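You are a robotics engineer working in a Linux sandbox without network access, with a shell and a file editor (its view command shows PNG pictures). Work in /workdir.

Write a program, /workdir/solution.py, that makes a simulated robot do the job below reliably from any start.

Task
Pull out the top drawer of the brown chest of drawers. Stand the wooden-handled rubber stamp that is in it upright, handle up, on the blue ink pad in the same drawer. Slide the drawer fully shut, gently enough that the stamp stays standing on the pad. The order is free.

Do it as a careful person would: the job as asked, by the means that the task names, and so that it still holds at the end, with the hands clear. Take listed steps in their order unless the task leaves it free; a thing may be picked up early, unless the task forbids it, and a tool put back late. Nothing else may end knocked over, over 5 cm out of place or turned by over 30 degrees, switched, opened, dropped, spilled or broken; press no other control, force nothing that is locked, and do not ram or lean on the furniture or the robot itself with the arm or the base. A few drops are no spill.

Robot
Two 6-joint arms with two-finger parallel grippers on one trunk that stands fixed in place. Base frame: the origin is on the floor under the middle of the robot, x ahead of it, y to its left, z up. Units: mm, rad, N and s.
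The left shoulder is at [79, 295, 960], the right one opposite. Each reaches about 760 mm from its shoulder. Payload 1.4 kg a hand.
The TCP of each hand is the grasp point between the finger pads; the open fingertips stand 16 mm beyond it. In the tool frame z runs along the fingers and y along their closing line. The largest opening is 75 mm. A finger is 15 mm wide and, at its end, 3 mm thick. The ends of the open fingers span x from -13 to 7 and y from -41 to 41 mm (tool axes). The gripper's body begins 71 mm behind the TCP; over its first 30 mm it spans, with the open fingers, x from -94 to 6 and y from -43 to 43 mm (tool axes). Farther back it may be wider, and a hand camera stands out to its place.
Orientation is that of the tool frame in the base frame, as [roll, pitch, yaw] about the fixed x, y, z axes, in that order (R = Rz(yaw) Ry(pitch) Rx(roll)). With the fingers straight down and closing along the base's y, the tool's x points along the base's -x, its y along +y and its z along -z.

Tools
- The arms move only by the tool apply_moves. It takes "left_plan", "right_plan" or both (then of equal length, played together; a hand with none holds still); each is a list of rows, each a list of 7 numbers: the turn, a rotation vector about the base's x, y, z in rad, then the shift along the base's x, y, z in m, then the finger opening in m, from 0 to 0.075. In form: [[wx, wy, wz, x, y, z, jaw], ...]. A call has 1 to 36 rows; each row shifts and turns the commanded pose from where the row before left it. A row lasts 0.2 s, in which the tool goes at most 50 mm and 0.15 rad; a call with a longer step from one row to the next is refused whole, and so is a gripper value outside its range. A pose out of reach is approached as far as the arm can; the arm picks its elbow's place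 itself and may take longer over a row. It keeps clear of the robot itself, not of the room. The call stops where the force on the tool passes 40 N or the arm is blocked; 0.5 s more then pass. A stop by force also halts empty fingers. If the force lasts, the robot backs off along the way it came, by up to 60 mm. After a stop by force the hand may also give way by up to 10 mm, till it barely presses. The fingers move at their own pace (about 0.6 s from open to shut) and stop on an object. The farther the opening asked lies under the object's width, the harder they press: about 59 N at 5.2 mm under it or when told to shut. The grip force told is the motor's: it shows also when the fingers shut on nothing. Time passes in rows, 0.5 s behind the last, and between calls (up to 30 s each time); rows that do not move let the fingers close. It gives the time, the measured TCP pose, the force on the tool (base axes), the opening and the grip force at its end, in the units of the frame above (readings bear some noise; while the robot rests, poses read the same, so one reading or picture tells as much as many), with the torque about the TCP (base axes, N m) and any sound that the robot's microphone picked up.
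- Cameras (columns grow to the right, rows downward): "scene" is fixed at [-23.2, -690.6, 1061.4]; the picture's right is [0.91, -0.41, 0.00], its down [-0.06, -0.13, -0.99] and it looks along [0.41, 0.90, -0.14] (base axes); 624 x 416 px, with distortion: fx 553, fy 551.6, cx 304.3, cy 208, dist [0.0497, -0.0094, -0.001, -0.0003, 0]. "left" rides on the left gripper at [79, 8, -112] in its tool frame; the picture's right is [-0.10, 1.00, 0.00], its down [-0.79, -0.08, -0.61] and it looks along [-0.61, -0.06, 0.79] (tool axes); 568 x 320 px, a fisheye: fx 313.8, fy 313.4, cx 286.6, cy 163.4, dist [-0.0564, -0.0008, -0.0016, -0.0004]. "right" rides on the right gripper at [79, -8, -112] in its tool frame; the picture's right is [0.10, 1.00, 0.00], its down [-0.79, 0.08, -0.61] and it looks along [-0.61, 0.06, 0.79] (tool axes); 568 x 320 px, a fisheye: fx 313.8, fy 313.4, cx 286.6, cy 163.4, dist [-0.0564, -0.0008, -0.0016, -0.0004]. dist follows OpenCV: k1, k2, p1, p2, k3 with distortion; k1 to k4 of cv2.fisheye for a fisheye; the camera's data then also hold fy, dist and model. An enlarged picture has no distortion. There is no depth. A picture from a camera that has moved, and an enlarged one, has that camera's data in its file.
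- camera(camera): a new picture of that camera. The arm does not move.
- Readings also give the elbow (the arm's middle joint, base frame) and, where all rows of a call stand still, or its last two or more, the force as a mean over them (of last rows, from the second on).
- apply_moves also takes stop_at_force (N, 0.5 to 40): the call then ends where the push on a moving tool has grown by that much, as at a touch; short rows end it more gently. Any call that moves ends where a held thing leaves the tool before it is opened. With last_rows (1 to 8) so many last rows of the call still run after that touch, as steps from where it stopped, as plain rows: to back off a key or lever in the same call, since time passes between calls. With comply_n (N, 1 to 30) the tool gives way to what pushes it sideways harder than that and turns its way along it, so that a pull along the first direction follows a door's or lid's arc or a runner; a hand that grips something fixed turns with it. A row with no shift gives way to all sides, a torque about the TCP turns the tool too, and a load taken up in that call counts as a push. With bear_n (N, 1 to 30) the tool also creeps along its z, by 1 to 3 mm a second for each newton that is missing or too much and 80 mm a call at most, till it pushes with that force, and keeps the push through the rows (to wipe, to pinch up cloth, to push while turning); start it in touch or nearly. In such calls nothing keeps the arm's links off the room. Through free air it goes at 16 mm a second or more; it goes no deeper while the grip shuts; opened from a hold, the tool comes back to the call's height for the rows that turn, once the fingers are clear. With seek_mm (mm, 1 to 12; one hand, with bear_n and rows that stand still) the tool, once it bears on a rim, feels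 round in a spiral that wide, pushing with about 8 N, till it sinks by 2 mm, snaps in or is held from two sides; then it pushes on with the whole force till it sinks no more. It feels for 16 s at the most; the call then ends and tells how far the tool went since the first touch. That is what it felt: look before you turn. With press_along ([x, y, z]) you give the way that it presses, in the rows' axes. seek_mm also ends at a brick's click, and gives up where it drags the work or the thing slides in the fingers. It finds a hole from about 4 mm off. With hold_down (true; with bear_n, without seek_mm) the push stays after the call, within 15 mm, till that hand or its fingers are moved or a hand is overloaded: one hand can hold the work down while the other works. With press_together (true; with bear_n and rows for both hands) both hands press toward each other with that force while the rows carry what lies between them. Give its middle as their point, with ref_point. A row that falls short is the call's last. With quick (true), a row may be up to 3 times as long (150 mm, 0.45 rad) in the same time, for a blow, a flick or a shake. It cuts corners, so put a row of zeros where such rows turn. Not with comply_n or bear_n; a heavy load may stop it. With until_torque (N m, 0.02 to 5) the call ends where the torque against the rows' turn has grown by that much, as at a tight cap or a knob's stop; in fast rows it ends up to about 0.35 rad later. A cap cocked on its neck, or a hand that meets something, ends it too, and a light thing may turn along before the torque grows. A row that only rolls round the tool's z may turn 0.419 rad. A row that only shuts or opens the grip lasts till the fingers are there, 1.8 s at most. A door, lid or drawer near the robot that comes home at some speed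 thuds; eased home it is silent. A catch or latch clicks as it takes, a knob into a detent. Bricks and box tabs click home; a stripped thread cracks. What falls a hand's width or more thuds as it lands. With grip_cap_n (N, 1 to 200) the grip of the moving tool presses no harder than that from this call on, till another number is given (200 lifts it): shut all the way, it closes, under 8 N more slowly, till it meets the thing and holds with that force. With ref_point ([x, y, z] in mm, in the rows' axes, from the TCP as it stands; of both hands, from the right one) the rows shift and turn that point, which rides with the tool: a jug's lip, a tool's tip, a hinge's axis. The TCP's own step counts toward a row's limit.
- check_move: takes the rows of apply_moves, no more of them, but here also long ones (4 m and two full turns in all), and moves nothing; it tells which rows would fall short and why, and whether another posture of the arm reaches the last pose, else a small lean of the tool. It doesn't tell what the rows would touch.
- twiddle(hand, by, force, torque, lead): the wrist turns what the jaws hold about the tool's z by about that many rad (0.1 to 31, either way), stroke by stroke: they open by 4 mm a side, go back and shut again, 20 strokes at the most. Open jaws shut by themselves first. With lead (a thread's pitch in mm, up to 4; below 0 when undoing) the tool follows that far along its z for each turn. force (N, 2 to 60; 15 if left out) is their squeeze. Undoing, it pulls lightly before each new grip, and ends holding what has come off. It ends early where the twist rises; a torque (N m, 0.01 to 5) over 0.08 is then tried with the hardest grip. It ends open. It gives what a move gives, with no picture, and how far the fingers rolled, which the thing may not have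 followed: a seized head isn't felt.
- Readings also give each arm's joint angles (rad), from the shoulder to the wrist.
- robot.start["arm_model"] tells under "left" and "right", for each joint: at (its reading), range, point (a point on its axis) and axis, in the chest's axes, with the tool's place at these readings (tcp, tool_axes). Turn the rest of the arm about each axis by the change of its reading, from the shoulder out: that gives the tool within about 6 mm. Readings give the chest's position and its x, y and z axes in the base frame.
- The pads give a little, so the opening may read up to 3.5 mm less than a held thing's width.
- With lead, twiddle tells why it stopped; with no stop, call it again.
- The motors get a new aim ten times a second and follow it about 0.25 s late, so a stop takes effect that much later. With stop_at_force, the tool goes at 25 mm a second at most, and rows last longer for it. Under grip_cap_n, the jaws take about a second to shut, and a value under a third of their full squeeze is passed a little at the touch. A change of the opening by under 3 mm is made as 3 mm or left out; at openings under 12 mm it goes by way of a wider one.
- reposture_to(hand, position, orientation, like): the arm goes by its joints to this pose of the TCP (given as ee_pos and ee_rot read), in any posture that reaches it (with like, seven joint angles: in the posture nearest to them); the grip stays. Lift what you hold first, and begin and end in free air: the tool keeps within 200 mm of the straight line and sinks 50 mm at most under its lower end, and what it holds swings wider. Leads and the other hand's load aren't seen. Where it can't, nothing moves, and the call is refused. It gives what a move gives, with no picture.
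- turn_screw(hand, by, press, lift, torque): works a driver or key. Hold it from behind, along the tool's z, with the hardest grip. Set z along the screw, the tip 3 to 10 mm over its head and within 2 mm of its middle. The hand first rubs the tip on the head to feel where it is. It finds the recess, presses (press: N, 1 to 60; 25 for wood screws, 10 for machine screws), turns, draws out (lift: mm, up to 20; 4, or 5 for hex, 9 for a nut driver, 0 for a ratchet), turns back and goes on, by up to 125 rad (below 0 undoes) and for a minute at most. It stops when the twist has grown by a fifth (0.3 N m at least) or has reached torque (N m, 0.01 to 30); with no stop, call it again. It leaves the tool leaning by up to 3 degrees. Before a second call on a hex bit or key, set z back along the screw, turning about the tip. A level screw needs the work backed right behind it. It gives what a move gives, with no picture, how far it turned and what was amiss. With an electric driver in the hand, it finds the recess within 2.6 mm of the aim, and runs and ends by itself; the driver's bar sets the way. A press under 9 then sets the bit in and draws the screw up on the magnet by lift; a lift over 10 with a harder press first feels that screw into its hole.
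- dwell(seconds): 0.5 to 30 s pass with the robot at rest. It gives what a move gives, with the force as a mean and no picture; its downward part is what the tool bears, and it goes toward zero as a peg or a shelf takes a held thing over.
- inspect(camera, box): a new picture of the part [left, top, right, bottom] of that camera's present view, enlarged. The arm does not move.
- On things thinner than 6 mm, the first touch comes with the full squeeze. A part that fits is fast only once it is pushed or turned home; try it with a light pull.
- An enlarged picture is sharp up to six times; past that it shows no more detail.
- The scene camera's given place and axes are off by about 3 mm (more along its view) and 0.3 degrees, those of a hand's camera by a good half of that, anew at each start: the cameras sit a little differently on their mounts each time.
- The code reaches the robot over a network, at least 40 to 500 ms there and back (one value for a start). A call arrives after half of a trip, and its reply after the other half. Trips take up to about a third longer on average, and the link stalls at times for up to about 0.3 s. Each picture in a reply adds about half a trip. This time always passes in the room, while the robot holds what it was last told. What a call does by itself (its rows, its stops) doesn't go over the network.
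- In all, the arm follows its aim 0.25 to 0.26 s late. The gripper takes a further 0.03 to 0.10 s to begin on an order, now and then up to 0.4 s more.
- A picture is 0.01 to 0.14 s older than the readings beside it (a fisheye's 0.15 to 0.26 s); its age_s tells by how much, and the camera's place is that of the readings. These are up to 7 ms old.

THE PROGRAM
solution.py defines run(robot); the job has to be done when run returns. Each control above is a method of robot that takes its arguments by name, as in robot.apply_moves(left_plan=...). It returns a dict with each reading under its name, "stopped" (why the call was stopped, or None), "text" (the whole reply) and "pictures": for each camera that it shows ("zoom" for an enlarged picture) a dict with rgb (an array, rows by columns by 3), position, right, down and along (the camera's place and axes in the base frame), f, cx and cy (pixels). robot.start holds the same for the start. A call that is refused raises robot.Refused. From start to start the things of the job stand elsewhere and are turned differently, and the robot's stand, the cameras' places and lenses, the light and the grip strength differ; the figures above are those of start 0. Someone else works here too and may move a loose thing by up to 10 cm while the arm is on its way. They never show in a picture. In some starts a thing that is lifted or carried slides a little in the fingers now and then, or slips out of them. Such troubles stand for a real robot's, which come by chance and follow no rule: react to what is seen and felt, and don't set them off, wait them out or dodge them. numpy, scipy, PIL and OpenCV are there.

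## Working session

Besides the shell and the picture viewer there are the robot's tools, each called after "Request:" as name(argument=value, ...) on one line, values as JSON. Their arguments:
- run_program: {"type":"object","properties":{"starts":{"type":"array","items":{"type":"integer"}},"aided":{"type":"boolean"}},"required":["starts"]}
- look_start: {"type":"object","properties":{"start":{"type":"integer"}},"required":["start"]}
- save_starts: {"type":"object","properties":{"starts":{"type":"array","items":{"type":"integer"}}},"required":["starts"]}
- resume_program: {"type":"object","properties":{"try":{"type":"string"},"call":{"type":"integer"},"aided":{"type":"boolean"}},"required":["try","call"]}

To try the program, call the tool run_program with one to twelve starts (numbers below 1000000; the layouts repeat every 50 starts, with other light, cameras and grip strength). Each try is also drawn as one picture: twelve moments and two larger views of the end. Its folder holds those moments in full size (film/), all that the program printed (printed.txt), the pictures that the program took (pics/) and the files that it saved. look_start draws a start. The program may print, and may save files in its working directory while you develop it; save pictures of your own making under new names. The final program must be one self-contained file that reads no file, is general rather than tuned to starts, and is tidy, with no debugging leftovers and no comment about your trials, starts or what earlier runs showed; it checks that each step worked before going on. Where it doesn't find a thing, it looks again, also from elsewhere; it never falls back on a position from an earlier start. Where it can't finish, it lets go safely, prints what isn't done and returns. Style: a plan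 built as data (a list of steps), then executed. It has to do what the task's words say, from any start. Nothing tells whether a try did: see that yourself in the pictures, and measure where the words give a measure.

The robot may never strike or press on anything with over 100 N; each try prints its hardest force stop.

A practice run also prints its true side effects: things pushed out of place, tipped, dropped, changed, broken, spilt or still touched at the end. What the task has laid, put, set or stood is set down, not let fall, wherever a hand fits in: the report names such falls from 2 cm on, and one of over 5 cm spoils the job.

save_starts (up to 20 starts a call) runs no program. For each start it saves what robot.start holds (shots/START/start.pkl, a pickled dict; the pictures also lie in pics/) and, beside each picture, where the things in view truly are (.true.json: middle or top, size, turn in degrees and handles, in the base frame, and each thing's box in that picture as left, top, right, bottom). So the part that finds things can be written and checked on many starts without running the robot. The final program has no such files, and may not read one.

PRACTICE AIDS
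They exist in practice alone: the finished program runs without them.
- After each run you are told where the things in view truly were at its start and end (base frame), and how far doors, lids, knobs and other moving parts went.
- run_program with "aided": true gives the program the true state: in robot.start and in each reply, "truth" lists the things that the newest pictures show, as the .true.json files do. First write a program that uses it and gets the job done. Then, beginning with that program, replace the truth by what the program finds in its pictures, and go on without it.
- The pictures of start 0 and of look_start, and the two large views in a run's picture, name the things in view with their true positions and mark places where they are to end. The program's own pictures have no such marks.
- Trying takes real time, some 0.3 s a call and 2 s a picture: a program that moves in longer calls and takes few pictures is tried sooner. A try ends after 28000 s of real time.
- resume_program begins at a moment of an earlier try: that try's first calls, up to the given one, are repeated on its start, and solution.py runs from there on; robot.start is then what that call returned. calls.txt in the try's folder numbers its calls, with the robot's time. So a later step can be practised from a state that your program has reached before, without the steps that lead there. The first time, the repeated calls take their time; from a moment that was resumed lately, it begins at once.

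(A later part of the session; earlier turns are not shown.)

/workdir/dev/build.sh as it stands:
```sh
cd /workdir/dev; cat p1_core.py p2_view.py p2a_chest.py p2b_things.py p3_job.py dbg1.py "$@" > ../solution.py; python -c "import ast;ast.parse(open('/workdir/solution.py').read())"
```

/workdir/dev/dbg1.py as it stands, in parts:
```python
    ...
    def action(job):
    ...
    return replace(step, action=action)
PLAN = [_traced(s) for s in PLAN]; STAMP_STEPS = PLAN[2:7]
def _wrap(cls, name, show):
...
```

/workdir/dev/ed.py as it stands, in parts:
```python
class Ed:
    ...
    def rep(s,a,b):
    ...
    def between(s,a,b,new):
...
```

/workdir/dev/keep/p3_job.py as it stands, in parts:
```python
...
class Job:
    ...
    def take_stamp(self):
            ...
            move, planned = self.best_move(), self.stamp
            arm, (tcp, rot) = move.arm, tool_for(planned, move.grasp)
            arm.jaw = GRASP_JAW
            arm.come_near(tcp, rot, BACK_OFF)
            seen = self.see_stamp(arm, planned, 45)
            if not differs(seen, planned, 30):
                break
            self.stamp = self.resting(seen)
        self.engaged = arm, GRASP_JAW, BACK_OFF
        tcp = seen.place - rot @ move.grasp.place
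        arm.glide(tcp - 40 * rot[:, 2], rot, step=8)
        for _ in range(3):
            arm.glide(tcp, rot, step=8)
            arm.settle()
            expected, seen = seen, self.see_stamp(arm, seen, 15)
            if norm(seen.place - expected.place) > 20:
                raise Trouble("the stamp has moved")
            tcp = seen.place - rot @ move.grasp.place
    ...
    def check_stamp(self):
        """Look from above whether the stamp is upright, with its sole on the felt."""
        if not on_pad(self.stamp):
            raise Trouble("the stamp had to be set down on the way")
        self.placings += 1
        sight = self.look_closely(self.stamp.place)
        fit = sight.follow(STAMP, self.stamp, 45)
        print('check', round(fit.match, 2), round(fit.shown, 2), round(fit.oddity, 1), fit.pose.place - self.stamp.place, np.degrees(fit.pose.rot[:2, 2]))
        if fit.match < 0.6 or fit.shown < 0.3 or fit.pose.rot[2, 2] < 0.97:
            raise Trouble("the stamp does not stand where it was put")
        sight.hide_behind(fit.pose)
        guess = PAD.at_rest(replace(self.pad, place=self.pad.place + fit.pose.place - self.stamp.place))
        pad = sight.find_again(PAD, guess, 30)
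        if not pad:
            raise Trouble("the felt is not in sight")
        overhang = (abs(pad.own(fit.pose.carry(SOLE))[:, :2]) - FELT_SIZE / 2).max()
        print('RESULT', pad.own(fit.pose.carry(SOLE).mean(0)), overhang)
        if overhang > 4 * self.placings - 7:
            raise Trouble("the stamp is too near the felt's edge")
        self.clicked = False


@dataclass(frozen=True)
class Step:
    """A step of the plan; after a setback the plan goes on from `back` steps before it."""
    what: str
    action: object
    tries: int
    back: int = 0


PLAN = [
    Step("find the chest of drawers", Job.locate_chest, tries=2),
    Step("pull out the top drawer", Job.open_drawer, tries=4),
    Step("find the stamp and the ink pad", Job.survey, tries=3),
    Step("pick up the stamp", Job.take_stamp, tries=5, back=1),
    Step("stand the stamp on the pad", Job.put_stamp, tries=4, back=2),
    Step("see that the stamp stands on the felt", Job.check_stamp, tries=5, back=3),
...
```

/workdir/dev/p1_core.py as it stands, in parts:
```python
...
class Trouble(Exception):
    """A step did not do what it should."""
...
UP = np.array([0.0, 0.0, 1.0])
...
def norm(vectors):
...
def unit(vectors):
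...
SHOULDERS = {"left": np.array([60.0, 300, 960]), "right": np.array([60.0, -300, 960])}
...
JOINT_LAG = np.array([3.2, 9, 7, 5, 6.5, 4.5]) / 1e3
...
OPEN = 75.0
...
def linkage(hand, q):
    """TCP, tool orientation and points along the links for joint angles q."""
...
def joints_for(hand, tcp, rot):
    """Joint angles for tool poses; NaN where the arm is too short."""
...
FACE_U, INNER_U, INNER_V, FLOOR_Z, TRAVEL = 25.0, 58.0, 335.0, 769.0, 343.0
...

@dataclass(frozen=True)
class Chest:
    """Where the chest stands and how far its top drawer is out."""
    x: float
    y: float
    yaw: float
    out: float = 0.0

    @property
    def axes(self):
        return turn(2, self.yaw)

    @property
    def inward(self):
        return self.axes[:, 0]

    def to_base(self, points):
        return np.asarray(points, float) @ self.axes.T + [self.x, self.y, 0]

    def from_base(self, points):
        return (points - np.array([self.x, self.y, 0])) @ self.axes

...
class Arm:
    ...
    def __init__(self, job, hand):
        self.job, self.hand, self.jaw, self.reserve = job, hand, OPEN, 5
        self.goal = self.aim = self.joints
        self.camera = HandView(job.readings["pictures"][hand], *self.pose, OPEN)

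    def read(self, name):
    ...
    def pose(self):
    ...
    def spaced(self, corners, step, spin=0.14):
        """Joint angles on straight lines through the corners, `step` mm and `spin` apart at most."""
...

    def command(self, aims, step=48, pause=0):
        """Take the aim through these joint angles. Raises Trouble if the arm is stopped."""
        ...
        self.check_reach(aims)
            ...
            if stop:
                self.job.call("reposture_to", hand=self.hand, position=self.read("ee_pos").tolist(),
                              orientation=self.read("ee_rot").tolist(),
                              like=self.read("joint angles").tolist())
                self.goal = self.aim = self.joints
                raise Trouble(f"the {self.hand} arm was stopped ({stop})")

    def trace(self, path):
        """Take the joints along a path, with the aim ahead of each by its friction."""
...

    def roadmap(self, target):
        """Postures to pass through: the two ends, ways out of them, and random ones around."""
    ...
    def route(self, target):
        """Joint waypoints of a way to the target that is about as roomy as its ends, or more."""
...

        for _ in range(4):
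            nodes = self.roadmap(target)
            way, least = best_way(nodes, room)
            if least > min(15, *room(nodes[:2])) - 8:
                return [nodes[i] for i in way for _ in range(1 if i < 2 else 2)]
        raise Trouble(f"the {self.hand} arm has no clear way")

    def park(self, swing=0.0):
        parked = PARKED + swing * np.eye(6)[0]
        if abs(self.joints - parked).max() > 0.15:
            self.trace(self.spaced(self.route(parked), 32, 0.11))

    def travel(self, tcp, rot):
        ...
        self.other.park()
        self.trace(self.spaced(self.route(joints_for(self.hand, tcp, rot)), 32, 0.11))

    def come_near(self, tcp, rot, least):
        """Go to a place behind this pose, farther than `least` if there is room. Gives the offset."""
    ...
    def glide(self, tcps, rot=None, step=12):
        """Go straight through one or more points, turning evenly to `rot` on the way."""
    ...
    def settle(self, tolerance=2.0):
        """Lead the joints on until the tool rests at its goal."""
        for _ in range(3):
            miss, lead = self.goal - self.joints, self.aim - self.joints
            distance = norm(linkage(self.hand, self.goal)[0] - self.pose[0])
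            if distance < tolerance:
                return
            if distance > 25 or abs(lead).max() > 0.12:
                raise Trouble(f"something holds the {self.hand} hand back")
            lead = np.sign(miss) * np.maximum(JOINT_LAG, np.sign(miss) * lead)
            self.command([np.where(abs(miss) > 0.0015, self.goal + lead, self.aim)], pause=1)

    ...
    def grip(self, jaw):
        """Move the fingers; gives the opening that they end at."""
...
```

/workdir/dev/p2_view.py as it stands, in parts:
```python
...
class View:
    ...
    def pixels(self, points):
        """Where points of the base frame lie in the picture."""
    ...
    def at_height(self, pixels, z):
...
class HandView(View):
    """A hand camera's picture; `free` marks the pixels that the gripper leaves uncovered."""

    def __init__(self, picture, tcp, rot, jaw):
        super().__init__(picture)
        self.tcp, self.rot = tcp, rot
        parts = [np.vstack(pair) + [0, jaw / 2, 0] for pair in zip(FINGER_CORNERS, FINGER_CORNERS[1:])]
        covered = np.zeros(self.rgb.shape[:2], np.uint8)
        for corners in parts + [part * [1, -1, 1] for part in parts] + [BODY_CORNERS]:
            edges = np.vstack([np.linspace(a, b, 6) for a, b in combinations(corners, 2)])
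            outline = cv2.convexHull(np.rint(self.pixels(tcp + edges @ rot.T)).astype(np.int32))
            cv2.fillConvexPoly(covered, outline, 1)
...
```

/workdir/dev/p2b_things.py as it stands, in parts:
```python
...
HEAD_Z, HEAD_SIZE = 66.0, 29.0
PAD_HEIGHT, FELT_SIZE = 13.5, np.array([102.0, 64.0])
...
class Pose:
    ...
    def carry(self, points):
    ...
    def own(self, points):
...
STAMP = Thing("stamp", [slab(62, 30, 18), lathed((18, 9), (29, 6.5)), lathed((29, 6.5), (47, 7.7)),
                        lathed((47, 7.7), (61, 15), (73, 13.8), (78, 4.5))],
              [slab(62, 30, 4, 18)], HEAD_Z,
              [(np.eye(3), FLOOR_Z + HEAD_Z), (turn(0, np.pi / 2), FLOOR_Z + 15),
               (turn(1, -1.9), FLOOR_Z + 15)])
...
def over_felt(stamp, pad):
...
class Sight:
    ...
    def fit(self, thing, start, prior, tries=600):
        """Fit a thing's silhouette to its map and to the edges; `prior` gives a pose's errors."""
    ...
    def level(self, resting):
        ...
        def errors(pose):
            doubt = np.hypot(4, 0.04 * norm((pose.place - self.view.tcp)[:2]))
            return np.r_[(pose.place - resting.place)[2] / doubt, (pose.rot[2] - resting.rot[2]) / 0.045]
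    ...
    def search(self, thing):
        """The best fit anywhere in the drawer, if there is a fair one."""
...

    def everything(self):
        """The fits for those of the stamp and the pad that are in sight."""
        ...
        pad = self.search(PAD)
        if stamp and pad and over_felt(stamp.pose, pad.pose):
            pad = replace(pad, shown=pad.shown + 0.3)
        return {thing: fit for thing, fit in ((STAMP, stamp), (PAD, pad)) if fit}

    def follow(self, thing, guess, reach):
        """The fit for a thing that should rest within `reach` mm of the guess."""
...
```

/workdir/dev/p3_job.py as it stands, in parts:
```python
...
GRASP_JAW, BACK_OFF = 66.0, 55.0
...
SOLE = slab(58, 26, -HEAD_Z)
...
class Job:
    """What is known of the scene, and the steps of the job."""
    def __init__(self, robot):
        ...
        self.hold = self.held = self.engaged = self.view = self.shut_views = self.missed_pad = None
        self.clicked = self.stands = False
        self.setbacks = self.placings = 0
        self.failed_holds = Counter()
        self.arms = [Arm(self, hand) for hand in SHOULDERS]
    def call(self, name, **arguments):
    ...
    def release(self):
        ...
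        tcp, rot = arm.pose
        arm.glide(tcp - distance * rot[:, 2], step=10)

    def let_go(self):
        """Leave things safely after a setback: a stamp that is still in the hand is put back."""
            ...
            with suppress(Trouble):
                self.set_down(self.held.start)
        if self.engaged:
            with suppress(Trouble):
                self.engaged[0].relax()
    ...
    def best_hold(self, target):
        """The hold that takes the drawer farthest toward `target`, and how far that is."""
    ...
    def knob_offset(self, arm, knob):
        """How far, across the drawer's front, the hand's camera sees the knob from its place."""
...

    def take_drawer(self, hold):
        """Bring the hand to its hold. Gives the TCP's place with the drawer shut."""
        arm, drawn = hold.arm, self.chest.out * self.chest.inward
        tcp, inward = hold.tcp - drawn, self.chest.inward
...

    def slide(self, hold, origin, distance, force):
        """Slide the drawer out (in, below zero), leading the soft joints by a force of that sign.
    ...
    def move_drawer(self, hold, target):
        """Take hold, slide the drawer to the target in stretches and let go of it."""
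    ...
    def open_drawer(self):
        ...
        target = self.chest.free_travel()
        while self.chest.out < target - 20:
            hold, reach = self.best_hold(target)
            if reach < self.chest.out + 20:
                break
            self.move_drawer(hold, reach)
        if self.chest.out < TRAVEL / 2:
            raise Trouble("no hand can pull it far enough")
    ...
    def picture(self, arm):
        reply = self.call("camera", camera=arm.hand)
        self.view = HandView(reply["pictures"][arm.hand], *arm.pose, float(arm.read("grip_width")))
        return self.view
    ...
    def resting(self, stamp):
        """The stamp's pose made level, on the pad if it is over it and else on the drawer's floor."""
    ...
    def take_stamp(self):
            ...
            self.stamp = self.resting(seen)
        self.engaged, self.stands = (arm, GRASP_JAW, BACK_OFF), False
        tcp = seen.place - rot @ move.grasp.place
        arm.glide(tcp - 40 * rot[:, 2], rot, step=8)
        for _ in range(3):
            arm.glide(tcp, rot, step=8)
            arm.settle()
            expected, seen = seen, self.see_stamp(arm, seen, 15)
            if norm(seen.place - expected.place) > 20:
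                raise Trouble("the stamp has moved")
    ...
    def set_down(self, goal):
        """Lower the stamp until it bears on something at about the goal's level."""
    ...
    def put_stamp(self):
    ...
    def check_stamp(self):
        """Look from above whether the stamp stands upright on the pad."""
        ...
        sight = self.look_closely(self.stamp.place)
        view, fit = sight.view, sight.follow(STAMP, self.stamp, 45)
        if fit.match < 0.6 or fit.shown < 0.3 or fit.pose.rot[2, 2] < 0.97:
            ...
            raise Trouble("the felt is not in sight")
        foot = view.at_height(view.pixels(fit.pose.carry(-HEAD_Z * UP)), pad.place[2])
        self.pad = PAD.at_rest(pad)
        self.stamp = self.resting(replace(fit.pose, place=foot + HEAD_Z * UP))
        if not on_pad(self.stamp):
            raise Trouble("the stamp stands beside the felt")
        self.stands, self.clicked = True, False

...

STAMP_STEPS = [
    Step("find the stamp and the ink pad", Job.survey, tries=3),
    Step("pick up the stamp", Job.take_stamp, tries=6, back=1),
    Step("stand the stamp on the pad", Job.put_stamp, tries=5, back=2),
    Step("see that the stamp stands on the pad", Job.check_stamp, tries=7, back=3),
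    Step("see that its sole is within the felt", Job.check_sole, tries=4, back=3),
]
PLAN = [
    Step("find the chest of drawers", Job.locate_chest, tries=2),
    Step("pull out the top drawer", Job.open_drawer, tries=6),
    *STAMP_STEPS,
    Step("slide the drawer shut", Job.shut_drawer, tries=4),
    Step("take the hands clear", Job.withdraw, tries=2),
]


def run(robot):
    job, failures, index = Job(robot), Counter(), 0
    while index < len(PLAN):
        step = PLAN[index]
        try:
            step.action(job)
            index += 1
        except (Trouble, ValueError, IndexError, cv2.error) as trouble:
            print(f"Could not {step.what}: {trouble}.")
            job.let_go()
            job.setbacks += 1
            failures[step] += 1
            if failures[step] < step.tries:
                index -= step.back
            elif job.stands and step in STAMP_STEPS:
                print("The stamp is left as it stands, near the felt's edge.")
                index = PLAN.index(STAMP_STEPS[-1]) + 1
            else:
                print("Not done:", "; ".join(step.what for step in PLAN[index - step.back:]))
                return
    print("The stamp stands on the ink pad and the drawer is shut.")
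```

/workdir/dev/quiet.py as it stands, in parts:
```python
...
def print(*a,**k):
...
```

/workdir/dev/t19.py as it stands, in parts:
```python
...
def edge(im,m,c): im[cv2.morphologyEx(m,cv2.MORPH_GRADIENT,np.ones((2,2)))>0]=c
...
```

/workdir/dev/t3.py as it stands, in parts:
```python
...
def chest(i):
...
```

```bash
cd /workdir/dev && cat > t77.py <<'E'
import glob,re,numpy as np
n=0
for f in sorted(glob.glob('/workdir/runs/0[1-4]*_start*/out.txt')):
    n+=1
    for l in open(f):
        if 'trace/park' in l and 'off [' in l:
            off=np.array(re.search(r'off \[(.*?)\]',l).group(1).split(),float)
            if np.linalg.norm(off)>6: print(f.split('/')[-2],l[:130].rstrip())
print(n)
E
python t77.py
```

```text
019_start22   102 t=254 l trace/park/withdraw n=24 at [ 229.3  301.8 1073.1] off [3.7 1.8 4.5] F [ 1.4 -1.1  1.7] w 0.0
020_start27   54 t=125 l trace/park/travel n=8 at [ 210.6  296.  1067.7] off [-15.   -4.   -0.9] F [0.7 1.4 1.1] w 74.6
020_start27   70 t=163 l trace/park/travel n=22 at [ 211.7  295.1 1068.5] off [-13.9  -4.9  -0.1] F [ 0.7 -1.2  2.4] w 65.6
020_start27   78 t=185 l trace/park/travel n=13 at [ 210.7  295.4 1067.8] off [-14.9  -4.6  -0.8] F [-0.3 -1.8  0.8] w 74.6
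020_start27   90 t=216 l trace/park/travel n=22 at [ 212.3  296.4 1069.3] off [-13.3  -3.6   0.7] F [ 1.2 -1.8  3.7] w 65.6
020_start27   98 t=238 l trace/park/travel n=24 at [ 210.1  295.3 1068.5] off [-15.5  -4.7  -0.1] F [ 1.1 -0.5  3.3] w 74.6
020_start27   131 t=312 l trace/park/travel n=9 at [ 210.3  295.9 1069.4] off [-15.3  -4.1   0.8] F [-0.3 -3.4 -3.5] w 74.6
020_start27   149 t=368 l trace/park/travel n=19 at [ 210.4  294.  1068.1] off [-15.2  -6.   -0.5] F [ 0.6 -1.6  2. ] w 65.6
020_start27   160 t=401 l trace/park/withdraw n=19 at [ 210.7  297.7 1067.8] off [-14.9  -2.3  -0.8] F [ 2.1 -0.7  2.3] w 65.6
023_start8   129 t=371 l trace/park/travel n=11 at [ 229.7  298.7 1072.9] off [ 4.1 -1.3  4.3] F [ 1.1 -0.7  2.3] w 75.0
023_start8   158 t=447 l trace/park/travel n=14 at [ 232.9  297.  1074.5] off [ 7.3 -3.   5.9] F [ 1.6 -1.   0.6] w 75.0
023_start8   205 t=553 l trace/park/travel n=18 at [ 232.3  296.9 1075. ] off [ 6.7 -3.1  6.4] F [ 2.1 -1.9  2.9] w 75.0
023_start8   253 t=649 l trace/park/travel n=18 at [ 233.3  299.  1074.6] off [ 7.7 -1.   6. ] F [ 1.2 -0.2  2.1] w 75.0
023_start8   295 t=726 l trace/park/travel n=24 at [ 233.6  297.2 1073.8] off [ 8.  -2.8  5.2] F [ 1.2 -1.3  2.9] w 75.0
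023_start8   326 t=800 l trace/park/withdraw n=25 at [ 232.  296. 1074.] off [ 6.4 -4.   5.4] F [ 0.2 -0.3 -1.8] w 0.0
024_start53   18 t=46 r trace/park/travel n=36 at [ 338.7 -278.  1148.5] off [113.1  22.   79.9] F [1.7 2.  3.8] w 75.0
024_start57   28 t=78 r trace/park/travel n=36 at [ 279.5 -270.9 1083.5] off [53.9 29.1 14.9] F [1.2 1.7 1.9] w 75.0
024_start59   31 t=92 r trace/park/travel n=36 at [ 259.1 -271.8 1035.3] off [ 33.5  28.2 -33.3] F [ 0.3  1.5 -2.6] w 74.6
024_start73   18 t=51 l trace/park/travel n=36 at [ 255.8  298.  1071.6] off [30.2 -2.   3. ] F [ 1.2 -0.7  1.2] w 75.0
025_start112   33 t=81 r trace/park/travel n=36 at [ 308.   -87.3 1087.8] off [ 82.4 212.7  19.2] F [1.1 3.6 4.2] w 75.0
025_start113   17 t=42 r trace/park/travel n=36 at [ 357.6 -271.1 1159.4] off [132.   28.9  90.8] F [1.5 1.3 3.4] w 75.0
025_start125   73 t=192 l trace/park/travel n=20 at [ 227.8  301.4 1074.9] off [2.2 1.4 6.3] F [ 1.  -2.4  1.4] w 74.9
025_start125   99 t=252 l trace/park/travel n=30 at [ 228.   300.7 1075.2] off [2.4 0.7 6.6] F [ 0.8 -1.8  1.9] w 74.9
025_start125   131 t=331 l trace/park/withdraw n=23 at [ 230.6  300.9 1074.5] off [5.  0.9 5.9] F [ 1.4 -1.4 -1.1] w 0.0
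025_start129   30 t=86 r trace/park/travel n=36 at [ 251.8 -295.7 1084.9] off [26.2  4.3 16.3] F [ 0.  -0.9 -0.8] w 74.7
027_start177   92 t=259 r trace/park/travel n=13 at [ 229.5 -296.  1073.7] off [3.9 4.  5.1] F [2.2 2.  2.2] w 75.0
027_start177   122 t=331 r trace/park/travel n=10 at [ 230.3 -297.2 1073.2] off [4.7 2.8 4.6] F [-0.2  0.8  2.3] w 75.0
027_start223   18 t=45 l trace/park/travel n=36 at [ 257.3  299.5 1072.4] off [31.7 -0.5  3.8] F [-2.1  2.2 -4.4] w 74.6
030_start304   103 t=206 r trace/park/withdraw n=36 at [ 218.5 -313.2 1261.3] off [ -7.1 -13.2 192.7] F [-1.1 -0.3  3.7] w 65.7
030_start375   28 t=71 r trace/park/travel n=36 at [ 352.2  -94.4 1182.6] off [126.6 205.6 114. ] F [1.4 2.4 2.6] w 74.6
033_start83   63 t=154 r trace/park/travel n=36 at [ 294.  -284.8 1105.7] off [68.4 15.2 37.1] F [1.  1.5 0.3] w 66.0
033_start83   100 t=221 r trace/park/travel n=36 at [ 290.6 -308.1 1100.2] off [65.  -8.1 31.6] F [2.7 1.7 4.3] w 66.0
035_start42   32 t=73 r trace/park/withdraw n=34 at [335.5 225.7 863.9] off [ 109.9  525.7 -204.7] F [ 1.5  7.8 -1.9] w 74.9  [('right hand ou
036_start13   28 t=69 r trace/park/travel n=36 at [ 319.2 -261.4 1274.2] off [ 93.6  38.6 205.6] F [0.8 1.5 1.8] w 75.0
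037_start37   21 t=49 l trace/park/travel n=36 at [ 359.3  220.5 1123.8] off [133.7 -79.5  55.2] F [ 1.  -1.3 -1.9] w 74.9
038_start133   130 t=320 r trace/park/travel n=36 at [ 315.  -291.1 1112.4] off [89.4  8.9 43.8] F [2.3 2.  2.7] w 66.3
038_start133   167 t=413 r trace/park/withdraw n=22 at [ 229.5 -300.2 1073.4] off [ 3.9 -0.2  4.8] F [0.3 1.4 1.6] w 0.0
039_start133   81 t=202 r trace/park/withdraw n=36 at [ 242.7 -300.3 1088.9] off [17.1 -0.3 20.3] F [1.5 2.7 4.4] w 65.9
041_start516   28 t=78 r trace/park/travel n=36 at [ 307.2 -220.7 1093.2] off [81.6 79.3 24.6] F [1.9 2.7 3.8] w 75.0
041_start531   171 t=408 l trace/park/withdraw n=16 at [ 223.5  298.9 1074.9] off [-2.1 -1.1  6.3] F [ 0.9 -1.6  1.9] w 74.7
041_start534   18 t=49 l trace/park/travel n=36 at [ 372.   330.8 1256.6] off [146.4  30.8 188. ] F [-1.9 -2.1 -5. ] w 75.0
041_start537   136 t=377 r trace/park/travel n=15 at [ 233.2 -298.6 1074. ] off [7.6 1.4 5.4] F [ 0.9 -0.4  1.8] w 74.5
041_start537   157 t=434 r trace/park/travel n=12 at [ 234.6 -297.6 1074.4] off [9.  2.4 5.8] F [-1.  -1.8 -1.4] w 74.5
041_start537   187 t=514 r trace/park/travel n=11 at [ 236.3 -296.2 1077. ] off [10.7  3.8  8.4] F [ 1. -3.  2.] w 74.5
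041_start542   36 t=93 r trace/park/travel n=18 at [ 250.5 -293.5 1065.3] off [24.9  6.5 -3.3] F [1.2 2.9 1.4] w 75.0
041_start542   46 t=120 r trace/park/travel n=19 at [ 247.8 -293.1 1064.3] off [22.2  6.9 -4.3] F [1.4 0.8 3.1] w 75.0
041_start542   80 t=186 r trace/park/withdraw n=16 at [ 251.3 -292.9 1065.7] off [25.7  7.1 -2.9] F [1.8 0.8 2.1] w 75.0
152
```

```bash
cd /workdir/dev && cat > t78.py <<'E'
import glob,re,numpy as np
D={}
for f in sorted(glob.glob('/workdir/runs/0[3-4]*_start*/out.txt')):
    if '542' in f or '035_' in f: continue
    for l in open(f):
        for k in ('trace/park','trace/travel/face','trace/travel/come_near','trace/glide/release'):
            if k in l and 'off [' in l and 'n=36' not in l:
                D.setdefault(k,[]).append(np.linalg.norm(np.array(re.search(r'off \[(.*?)\]',l).group(1).split(),float)))
for k,v in D.items(): print(k,len(v),np.percentile(v,[50,90,97,99,100]).round(1))
E
python t78.py; grep -A3 -B1 reposture /workdir/runs/041_start531/out.txt | cut -c1-150 | head -24
```

```text
trace/park 471 [ 2.   3.5  4.8  5.6 14.1]
trace/travel/come_near 316 [ 2.3  4.3  5.8  8.4 10. ]
trace/glide/release 311 [ 3.5  7.8  8.6  9.7 16.7]
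trace/travel/face 371 [ 2.1  4.1  5.7  6.7 11.2]
  156 t=373 r trace/glide/take_drawer n=13 at [ 300.8 -200.7  939.1] off [-4.6 -1.5 47.1] F [ 0.4 -0.4  1.5] w 74.7 stopped in row 13 (right hand): th
  157 reposture_to command/trace/glide/take_drawer/move_drawer [('top ches', 343.0, '')]
Could not pull out the top drawer: the right arm was stopped (stopped in row 13 (right hand): the force on the tool passed its limit at 41 N (the read
  158 t=375 r relax/let_go/run n=1 at [ 300.1 -201.2  938. ] off [-0.1  0.3  0. ] F [-0.9  0.3 -0.6] w 74.7  
  159 t=377 r grip/release/let_go n=2 at [ 300.1 -201.2  938. ] off [0. 0. 0.] F [-0.2 -1.2 -0.6] w 74.7  
```

```bash
cd /workdir/dev && cat ed.py && cp p1_core.py p2_view.py p2b_things.py p3_job.py keep/ && cat > e60.py <<'E'
from ed import Ed
with Ed('p1_core.py') as e:
    e.rep('''HandView(job.readings["pictures"][hand], *self.pose, OPEN)''','''HandView(job.readings["pictures"], hand, *self.pose, OPEN)''')
    e.rep('''    @property
    def other(self):''','''    @property
    def miss(self):
        return norm(linkage(self.hand, self.goal)[0] - self.pose[0])

    @property
    def other(self):''')
    e.rep('''    def command(self, aims, step=48, pause=0):''','''    def reset_aim(self):
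        """Have the robot aim at where the tool is."""
        self.job.call("reposture_to", hand=self.hand, position=self.read("ee_pos").tolist(),
                      orientation=self.read("ee_rot").tolist(), like=self.read("joint angles").tolist())
        self.goal = self.aim = self.joints

    def command(self, aims, step=48, pause=0):''')
    e.rep('''                self.job.call("reposture_to", hand=self.hand, position=self.read("ee_pos").tolist(),
                              orientation=self.read("ee_rot").tolist(),
                              like=self.read("joint angles").tolist())
                self.goal = self.aim = self.joints
''','''                self.reset_aim()
''')
    e.rep('''    def roadmap(self, target):''','''    def check_aim(self):
        """A tool that rests far from its goal in free air shows that the robot has shifted its aim."""
        goal = self.goal
        if self.miss > 10:
            self.reset_aim()
            self.trace(self.spaced([self.joints, goal], 6))

    def roadmap(self, target):''')
    e.rep('''    def park(self, swing=0.0):''','''    def go(self, target):
        self.trace(self.spaced(self.route(target), 32, 0.11))
        self.check_aim()

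    def park(self, swing=0.0):''')
    e.rep('''            self.trace(self.spaced(self.route(parked), 32, 0.11))''','''            self.go(parked)''')
    e.rep('''        self.trace(self.spaced(self.route(joints_for(self.hand, tcp, rot)), 32, 0.11))''','''        self.go(joints_for(self.hand, tcp, rot))''')
    e.rep('''            miss, lead = self.goal - self.joints, self.aim - self.joints
            distance = norm(linkage(self.hand, self.goal)[0] - self.pose[0])
            if distance < tolerance:
                return
            if distance > 25 or abs(lead).max() > 0.12:
                raise Trouble(f"something holds the {self.hand} hand back")
            lead = np.sign(miss) * np.maximum(JOINT_LAG, np.sign(miss) * lead)
            self.command([np.where(abs(miss) > 0.0015, self.goal + lead, self.aim)], pause=1)''',
'''            rest, lead = self.goal - self.joints, self.aim - self.joints
            if self.miss < tolerance:
                return
            if self.miss > 25 or abs(lead).max() > 0.12:
                raise Trouble(f"something holds the {self.hand} hand back")
            lead = np.sign(rest) * np.maximum(JOINT_LAG, np.sign(rest) * lead)
            self.command([np.where(abs(rest) > 0.0015, self.goal + lead, self.aim)], pause=1)''')
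with Ed('p2_view.py') as e:
    e.rep('''    """A hand camera's picture; `free` marks the pixels that the gripper leaves uncovered."""

    def __init__(self, picture, tcp, rot, jaw):
        super().__init__(picture)
        self.tcp, self.rot = tcp, rot
''','''    """A hand camera's picture; `free` marks the pixels that the gripper leaves uncovered.

    `droop` is about how far the outstretched arm may hang below its readings.
    """

    def __init__(self, pictures, hand, tcp, rot, jaw):
        super().__init__(pictures[hand])
        self.tcp, self.rot = tcp, rot
        self.droop = 0.08 * max(norm((tcp - SHOULDERS[hand])[:2]) - 450, 0)
''')
with Ed('p2b_things.py') as e:
    e.rep('''np.hypot(4, 0.04 * norm((pose.place - self.view.tcp)[:2]))''','''norm([4, self.view.droop, 0.04 * norm((pose.place - self.view.tcp)[:2])])''')
    e.rep('''    def everything(self):''','''    def at_felt_level(self, stamp, pad):
        """The upright stamp's pose, moved along the line of sight to stand as high as the felt."""
        foot = self.view.at_height(self.view.pixels(stamp.carry(-HEAD_Z * UP)), pad.place[2])
        return replace(stamp, place=foot + HEAD_Z * UP)

    def everything(self):''')
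    e.rep('''        if stamp and pad and over_felt(stamp.pose, pad.pose):
            pad = replace(pad, shown=pad.shown + 0.3)
''','''        if stamp and pad:
            raised = self.at_felt_level(stamp.pose, pad.pose) if stamp.pose.upright else stamp.pose
            if over_felt(raised, pad.pose):
                stamp, pad = replace(stamp, pose=raised), replace(pad, shown=pad.shown + 0.3)
''')
with Ed('p3_job.py') as e:
    e.rep('''        self.clicked = self.stands = False
        self.setbacks = self.placings = 0
''','''        self.clicked = False
        self.setbacks = self.centrings = 0
''')
    e.rep('''        arm.glide(tcp - distance * rot[:, 2], step=10)
''','''        arm.glide(tcp - distance * rot[:, 2], step=10)
        arm.check_aim()
''')
    e.rep('''                self.set_down(self.held.start)
''','''                self.set_down(self.held.start)
            self.stamp = self.held.start
''')
    e.rep('''    def take_drawer(self, hold):''','''    def straddle_rim(self, arm, tcp, back):
        """Lower the fingers past the top of the front board, then past the lower wall behind it.

        A finger that lands on either shows the drawer to be farther out or in than thought.
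        """
        for height, shift in ((25, 24), (0, -24)):
            above, aside = height * unit(back), -shift * self.chest.inward
            arm.glide(tcp + above, step=8)
            if (arm.pose[0] - tcp) @ unit(back) > height + 7:
                self.chest = replace(self.chest, out=np.clip(self.chest.out + shift, 0, TRAVEL))
                arm.glide(tcp + [back, back + aside, above + aside], step=8)
                tcp = tcp + aside

    def straddle_knob(self, arm, tcp, back):
        """Go to the knob as the camera sees it. If the front comes early, the knob is nearer."""
        tcp, inward = tcp + self.knob_offset(arm, tcp), self.chest.inward
        arm.glide([tcp + 0.8 * back, tcp], step=8)
        short, line = (tcp - arm.pose[0]) @ inward, tcp - self.view.place
        if short > 4:
            arm.glide(tcp + 6 * inward - (short + 8) * line / (line @ inward), step=8)

    def take_drawer(self, hold):''')
    e.between('''        arm, drawn = hold.arm, self.chest.out * self.chest.inward''','''    def slide(self''','''        arm, tcp = hold.arm, hold.tcp - self.chest.out * self.chest.inward
        arm.jaw = hold.jaw
        back = arm.come_near(tcp, hold.rot, hold.back_off)
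        if hold.kind == "knob":
            tcp = tcp + self.knob_offset(arm, tcp)
        self.engaged = arm, hold.jaw, hold.back_off
        if hold.kind == "face":
            arm.glide(tcp, step=8)
            return hold.tcp
        (self.straddle_rim if hold.kind == "rim" else self.straddle_knob)(arm, tcp, back)
        arm.settle(4)
        if abs(arm.grip(0) - hold.width) > 6:
            raise Trouble(f"the fingers missed the drawer's {hold.kind}")
        return arm.pose[0] + self.chest.out * self.chest.inward

''')
    e.rep('''        """Go to the knob as the camera sees it. If the front comes early, the knob is nearer."""
        tcp, inward = tcp + self.knob_offset(arm, tcp), self.chest.inward
''','''        """If the fingers meet the front early, the knob is nearer along the line of sight."""
        inward = self.chest.inward
''')
    e.rep('''        while self.chest.out < target - 20:
            hold, reach = self.best_hold(target)
            if reach < self.chest.out + 20:
                break
            self.move_drawer(hold, reach)
''','''        for _ in range(4):
            hold, reach = self.best_hold(target)
            if reach < self.chest.out + 20:
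                break
            self.move_drawer(hold, target if reach > target - 10 else reach)
            if reach > target - 20:
                break
''')
    e.rep('''        self.view = HandView(reply["pictures"][arm.hand], *arm.pose, float(arm.read("grip_width")))''','''        self.view = HandView(reply["pictures"], arm.hand, *arm.pose, float(arm.read("grip_width")))''')
    e.rep('''        self.engaged, self.stands = (arm, GRASP_JAW, BACK_OFF), False
''','''        self.engaged = arm, GRASP_JAW, BACK_OFF
''')
    e.rep('''            arm.glide(tcp, rot, step=8)
            arm.settle()''','''            arm.glide(tcp, rot, step=4)
            arm.settle()''')
    e.rep('''            if norm(seen.place - expected.place) > 20:''','''            if norm((seen.place - expected.place) @ rot / [25, 20, 30]) > 1:''')
    e.rep('''        view, fit = sight.view, sight.follow(STAMP, self.stamp, 45)''','''        fit = sight.follow(STAMP, self.stamp, 45)''')
    e.rep('''        foot = view.at_height(view.pixels(fit.pose.carry(-HEAD_Z * UP)), pad.place[2])
''','')
    e.rep('''self.resting(replace(fit.pose, place=foot + HEAD_Z * UP))''','''self.resting(sight.at_felt_level(fit.pose, pad))''')
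    e.between('''        self.stands, self.clicked = True, False''','''@dataclass(frozen=True)
class Step''','''        self.clicked = False

    def overhang(self):
        """How far the stamp's sole reaches beyond the felt."""
        return (abs(self.pad.own(self.stamp.carry(SOLE))[:, :2]) - FELT_SIZE / 2).max()

    def centre_stamp(self):
        """Set the stamp down anew if it is at the felt's edge, judging less strictly each time."""
        while self.centrings < 3 and self.overhang() > 4 * self.centrings - 3:
            self.centrings += 1
            self.take_stamp()
            self.put_stamp()
            self.check_stamp()
        if self.overhang() > 0:
            print("The stamp is left standing with a corner of its sole at the felt's edge.")


''')
    s=open('p3_job.py').read()
E
python e60.py && python - <<'E'
s=open('/workdir/dev/p3_job.py').read()
i=s.index('STAMP_STEPS = [')
s=s[:i]+'''PLAN = [
    Step("find the chest of drawers", Job.locate_chest, tries=2),
    Step("pull out the top drawer", Job.open_drawer, tries=6),
    Step("find the stamp and the ink pad", Job.survey, tries=3),
    Step("pick up the stamp", Job.take_stamp, tries=6, back=1),
    Step("stand the stamp on the pad", Job.put_stamp, tries=5, back=2),
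    Step("see that the stamp stands on the pad", Job.check_stamp, tries=7, back=3),
    Step("get its sole within the felt", Job.centre_stamp, tries=4, back=1),
    Step("slide the drawer shut", Job.shut_drawer, tries=4),
    Step("take the hands clear", Job.withdraw, tries=2),
]


def run(robot):
    job, failures, index = Job(robot), Counter(), 0
    while index < len(PLAN):
        step = PLAN[index]
        try:
            step.action(job)
            index += 1
        except (Trouble, ValueError, IndexError, cv2.error) as trouble:
            print(f"Could not {step.what}: {trouble}.")
            job.let_go()
            job.setbacks += 1
            failures[step] += 1
            index -= step.back
            if failures[step] == step.tries:
                print("Not done:", "; ".join(step.what for step in PLAN[index:]))
                return
    print("The stamp stands on the ink pad and the drawer is shut.")
'''
open('/workdir/dev/p3_job.py','w').write(s)
d=open('/workdir/dev/dbg1.py').read().replace('; STAMP_STEPS = PLAN[2:7]','')
open('/workdir/dev/dbg1.py','w').write(d)
E
sh build.sh; sed -n '/def straddle_rim/,/def slide/p;/def check_stamp/,/^PLAN/p' p3_job.py; python -m pyflakes ../solution.py 2>&1 | head
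```

```text
class Ed:
    def __init__(s,f): s.f='/workdir/dev/'+f; s.s=open(s.f).read()
    def rep(s,a,b):
        assert s.s.count(a)==1,(s.s.count(a),a)
        s.s=s.s.replace(a,b)
    def between(s,a,b,new):
        i=s.s.index(a); j=s.s.index(b,i); s.s=s.s[:i]+new+s.s[j:]
    def __enter__(s): return s
    def __exit__(s,t,*a):
        if t is None: open(s.f,'w').write(s.s)
    def straddle_rim(self, arm, tcp, back):
        """Lower the fingers past the top of the front board, then past the lower wall behind it.

        A finger that lands on either shows the drawer to be farther out or in than thought.
        """
        for height, shift in ((25, 24), (0, -24)):
            above, aside = height * unit(back), -shift * self.chest.inward
            arm.glide(tcp + above, step=8)
            if (arm.pose[0] - tcp) @ unit(back) > height + 7:
                self.chest = replace(self.chest, out=np.clip(self.chest.out + shift, 0, TRAVEL))
                arm.glide(tcp + [back, back + aside, above + aside], step=8)
                tcp = tcp + aside

    def straddle_knob(self, arm, tcp, back):
        """If the fingers meet the front early, the knob is nearer along the line of sight."""
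        inward = self.chest.inward
        arm.glide([tcp + 0.8 * back, tcp], step=8)
        short, line = (tcp - arm.pose[0]) @ inward, tcp - self.view.place
        if short > 4:
            arm.glide(tcp + 6 * inward - (short + 8) * line / (line @ inward), step=8)

    def take_drawer(self, hold):
        """Bring the hand to its hold. Gives the TCP's place with the drawer shut."""
        arm, tcp = hold.arm, hold.tcp - self.chest.out * self.chest.inward
        arm.jaw = hold.jaw
        back = arm.come_near(tcp, hold.rot, hold.back_off)
        if hold.kind == "knob":
            tcp = tcp + self.knob_offset(arm, tcp)
        self.engaged = arm, hold.jaw, hold.back_off
        if hold.kind == "face":
            arm.glide(tcp, step=8)
            return hold.tcp
        (self.straddle_rim if hold.kind == "rim" else self.straddle_knob)(arm, tcp, back)
        arm.settle(4)
        if abs(arm.grip(0) - hold.width) > 6:
            raise Trouble(f"the fingers missed the drawer's {hold.kind}")
        return arm.pose[0] + self.chest.out * self.chest.inward

    def slide(self, hold, origin, distance, force):
    def check_stamp(self):
        """Look from above whether the stamp stands upright on the pad."""
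        if not on_pad(self.stamp):
            raise Trouble("the stamp had to be set down on the way")
        sight = self.look_closely(self.stamp.place)
        fit = sight.follow(STAMP, self.stamp, 45)
        if fit.match < 0.6 or fit.shown < 0.3 or fit.pose.rot[2, 2] < 0.97:
            raise Trouble("the stamp does not stand where it was put")
        sight.hide_behind(fit.pose)
        guess = replace(self.pad, place=self.pad.place + fit.pose.place - self.stamp.place)
        pad = sight.find_again(PAD, PAD.at_rest(guess), 30)
        if not pad:
            raise Trouble("the felt is not in sight")
        self.pad = PAD.at_rest(pad)
        self.stamp = self.resting(sight.at_felt_level(fit.pose, pad))
        if not on_pad(self.stamp):
            raise Trouble("the stamp stands beside the felt")
        self.clicked = False

    def overhang(self):
        """How far the stamp's sole reaches beyond the felt."""
        return (abs(self.pad.own(self.stamp.carry(SOLE))[:, :2]) - FELT_SIZE / 2).max()

    def centre_stamp(self):
        """Set the stamp down anew if it is at the felt's edge, judging less strictly each time."""
        while self.centrings < 3 and self.overhang() > 4 * self.centrings - 3:
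            self.centrings += 1
            self.take_stamp()
            self.put_stamp()
            self.check_stamp()
        if self.overhang() > 0:
            print("The stamp is left standing with a corner of its sole at the felt's edge.")


@dataclass(frozen=True)
class Step:
    """A step of the plan; after a setback the plan goes on from `back` steps before it."""
    what: str
    action: object
    tries: int
    back: int = 0


PLAN = [
python3.13: No module named pyflakes
```

Request:
run_program(starts=[531,537,542], aided=true)

```text
start 531: the program ran to its end; ended at 252 s after 97 calls; force stops 0; side effects: none; picture: runs/042_start531/film.png
truly, at the start (base frame, mm): top chest drawer middle [755.0, 0.0, 810.0], slid to 0.0 (shut 0.0, open 343.0); heel strap middle [650.0, 280.0, 1015.0], turned to 0.0 degrees (shut 0.0, open 150.0); heel strap middle [650.0, 190.0, 1015.0], turned to 0.0 degrees (shut 0.0, open 150.0); right finished sandal middle [701.0, 279.0, 991.0], turned 0.0 degrees; left finished sandal middle [701.0, 191.0, 991.0], turned 0.0 degrees
truly, at the end (base frame, mm): top chest drawer middle [755.0, 0.0, 810.0], slid to -0.0 (shut 0.0, open 343.0); size stamp middle [818.0, 218.0, 822.0], turned 48.0 degrees; ink pad middle [790.0, 241.0, 777.0], turned 50.0 degrees; heel strap middle [650.0, 280.0, 1015.0], turned to 0.0 degrees (shut 0.0, open 150.0); heel strap middle [650.0, 190.0, 1015.0], turned to 0.0 degrees (shut 0.0, open 150.0)
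truly, parts that move: top chest drawer slides from 0 (shut) to 343 (open) mm: 0 at the start, 0 to 343 on the way, -0 at the end; heel strap turns from 0 (shut) to 150 (open) degrees: 0 at the start, 0 to 0 on the way, 0 at the end; heel strap turns from 0 (shut) to 150 (open) degrees: 0 at the start, 0 to 0 on the way, 0 at the end; second chest drawer slides from 0 (shut) to 343 (open) mm: 0 at the start, 0 to 0 on the way, 0 at the end
RESULT [-1.2 -1.6] -16.3
The stamp stands on the ink pad and the drawer is shut.

start 537: the program ran to its end; ended at 439 s after 178 calls; force stops 0; side effects: none; picture: runs/042_start537/film.png
truly, at the start (base frame, mm): top chest drawer middle [855.0, -50.0, 810.0], slid to 0.0 (shut 0.0, open 343.0); heel strap middle [750.0, 140.0, 1015.0], turned to 0.0 degrees (shut 0.0, open 150.0); heel strap middle [750.0, 230.0, 1015.0], turned to 0.0 degrees (shut 0.0, open 150.0)
truly, at the end (base frame, mm): top chest drawer middle [855.0, -50.0, 810.0], slid to -0.0 (shut 0.0, open 343.0); size stamp middle [968.0, 174.0, 822.0], turned 48.0 degrees; ink pad middle [991.0, 150.0, 777.0], turned -133.0 degrees
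truly, parts that move: top chest drawer slides from 0 (shut) to 343 (open) mm: 0 at the start, 0 to 343 on the way, -0 at the end; heel strap turns from 0 (shut) to 150 (open) degrees: 0 at the start, 0 to 0 on the way, 0 at the end; heel strap turns from 0 (shut) to 150 (open) degrees: 0 at the start, 0 to 0 on the way, 0 at the end; second chest drawer slides from 0 (shut) to 343 (open) mm: 0 at the start, 0 to 0 on the way, 0 at the end; heel strap turns from 0 (shut) to 150 (open) degrees: 0 at the start, 0 to 0 on the way, 0 at the end; kitchen scale tare button slides from 0 (shut) to 2 (open) mm: -0 at the start, -0 to -0 on the way, -0 at the end
Could not pick up the stamp: the left arm does not reach that far.
RESULT [-14.6  15.8] 7.1
The stamp stands on the ink pad and the drawer is shut.

start 542: the program ran to its end; ended at 301 s after 140 calls; force stops 0; side effects: none; picture: runs/042_start542/film.png
truly, at the start (base frame, mm): top chest drawer middle [755.0, 0.0, 810.0], slid to 0.0 (shut 0.0, open 343.0); heel strap middle [650.0, 280.0, 1015.0], turned to 0.0 degrees (shut 0.0, open 150.0); heel strap middle [650.0, 190.0, 1015.0], turned to 0.0 degrees (shut 0.0, open 150.0); right finished sandal middle [701.0, 279.0, 991.0], turned 0.0 degrees; left finished sandal middle [701.0, 191.0, 991.0], turned 0.0 degrees; index card middle [720.0, -80.0, 951.0], turned -90.0 degrees
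truly, at the end (base frame, mm): top chest drawer middle [755.0, 0.0, 810.0], slid to -0.0 (shut 0.0, open 343.0); size stamp middle [789.0, 40.0, 822.0], turned 26.0 degrees; ink pad middle [764.0, 71.0, 777.0], turned 30.0 degrees; heel strap middle [650.0, 280.0, 1015.0], turned to 0.0 degrees (shut 0.0, open 150.0); heel strap middle [650.0, 190.0, 1015.0], turned to 0.0 degrees (shut 0.0, open 150.0)
truly, parts that move: top chest drawer slides from 0 (shut) to 343 (open) mm: 0 at the start, 0 to 343 on the way, -0 at the end; heel strap turns from 0 (shut) to 150 (open) degrees: 0 at the start, 0 to 0 on the way, 0 at the end; heel strap turns from 0 (shut) to 150 (open) degrees: 0 at the start, 0 to 0 on the way, 0 at the end; second chest drawer slides from 0 (shut) to 343 (open) mm: 0 at the start, 0 to 0 on the way, 0 at the end; kitchen scale tare button slides from 0 (shut) to 2 (open) mm: -0 at the start, -0 to -0 on the way, -0 at the end; heel strap turns from 0 (shut) to 150 (open) degrees: 0 at the start, 0 to 0 on the way, 0 at the end
RESULT [22.3  6.9] 0.7
The stamp stands on the ink pad and the drawer is shut.
```

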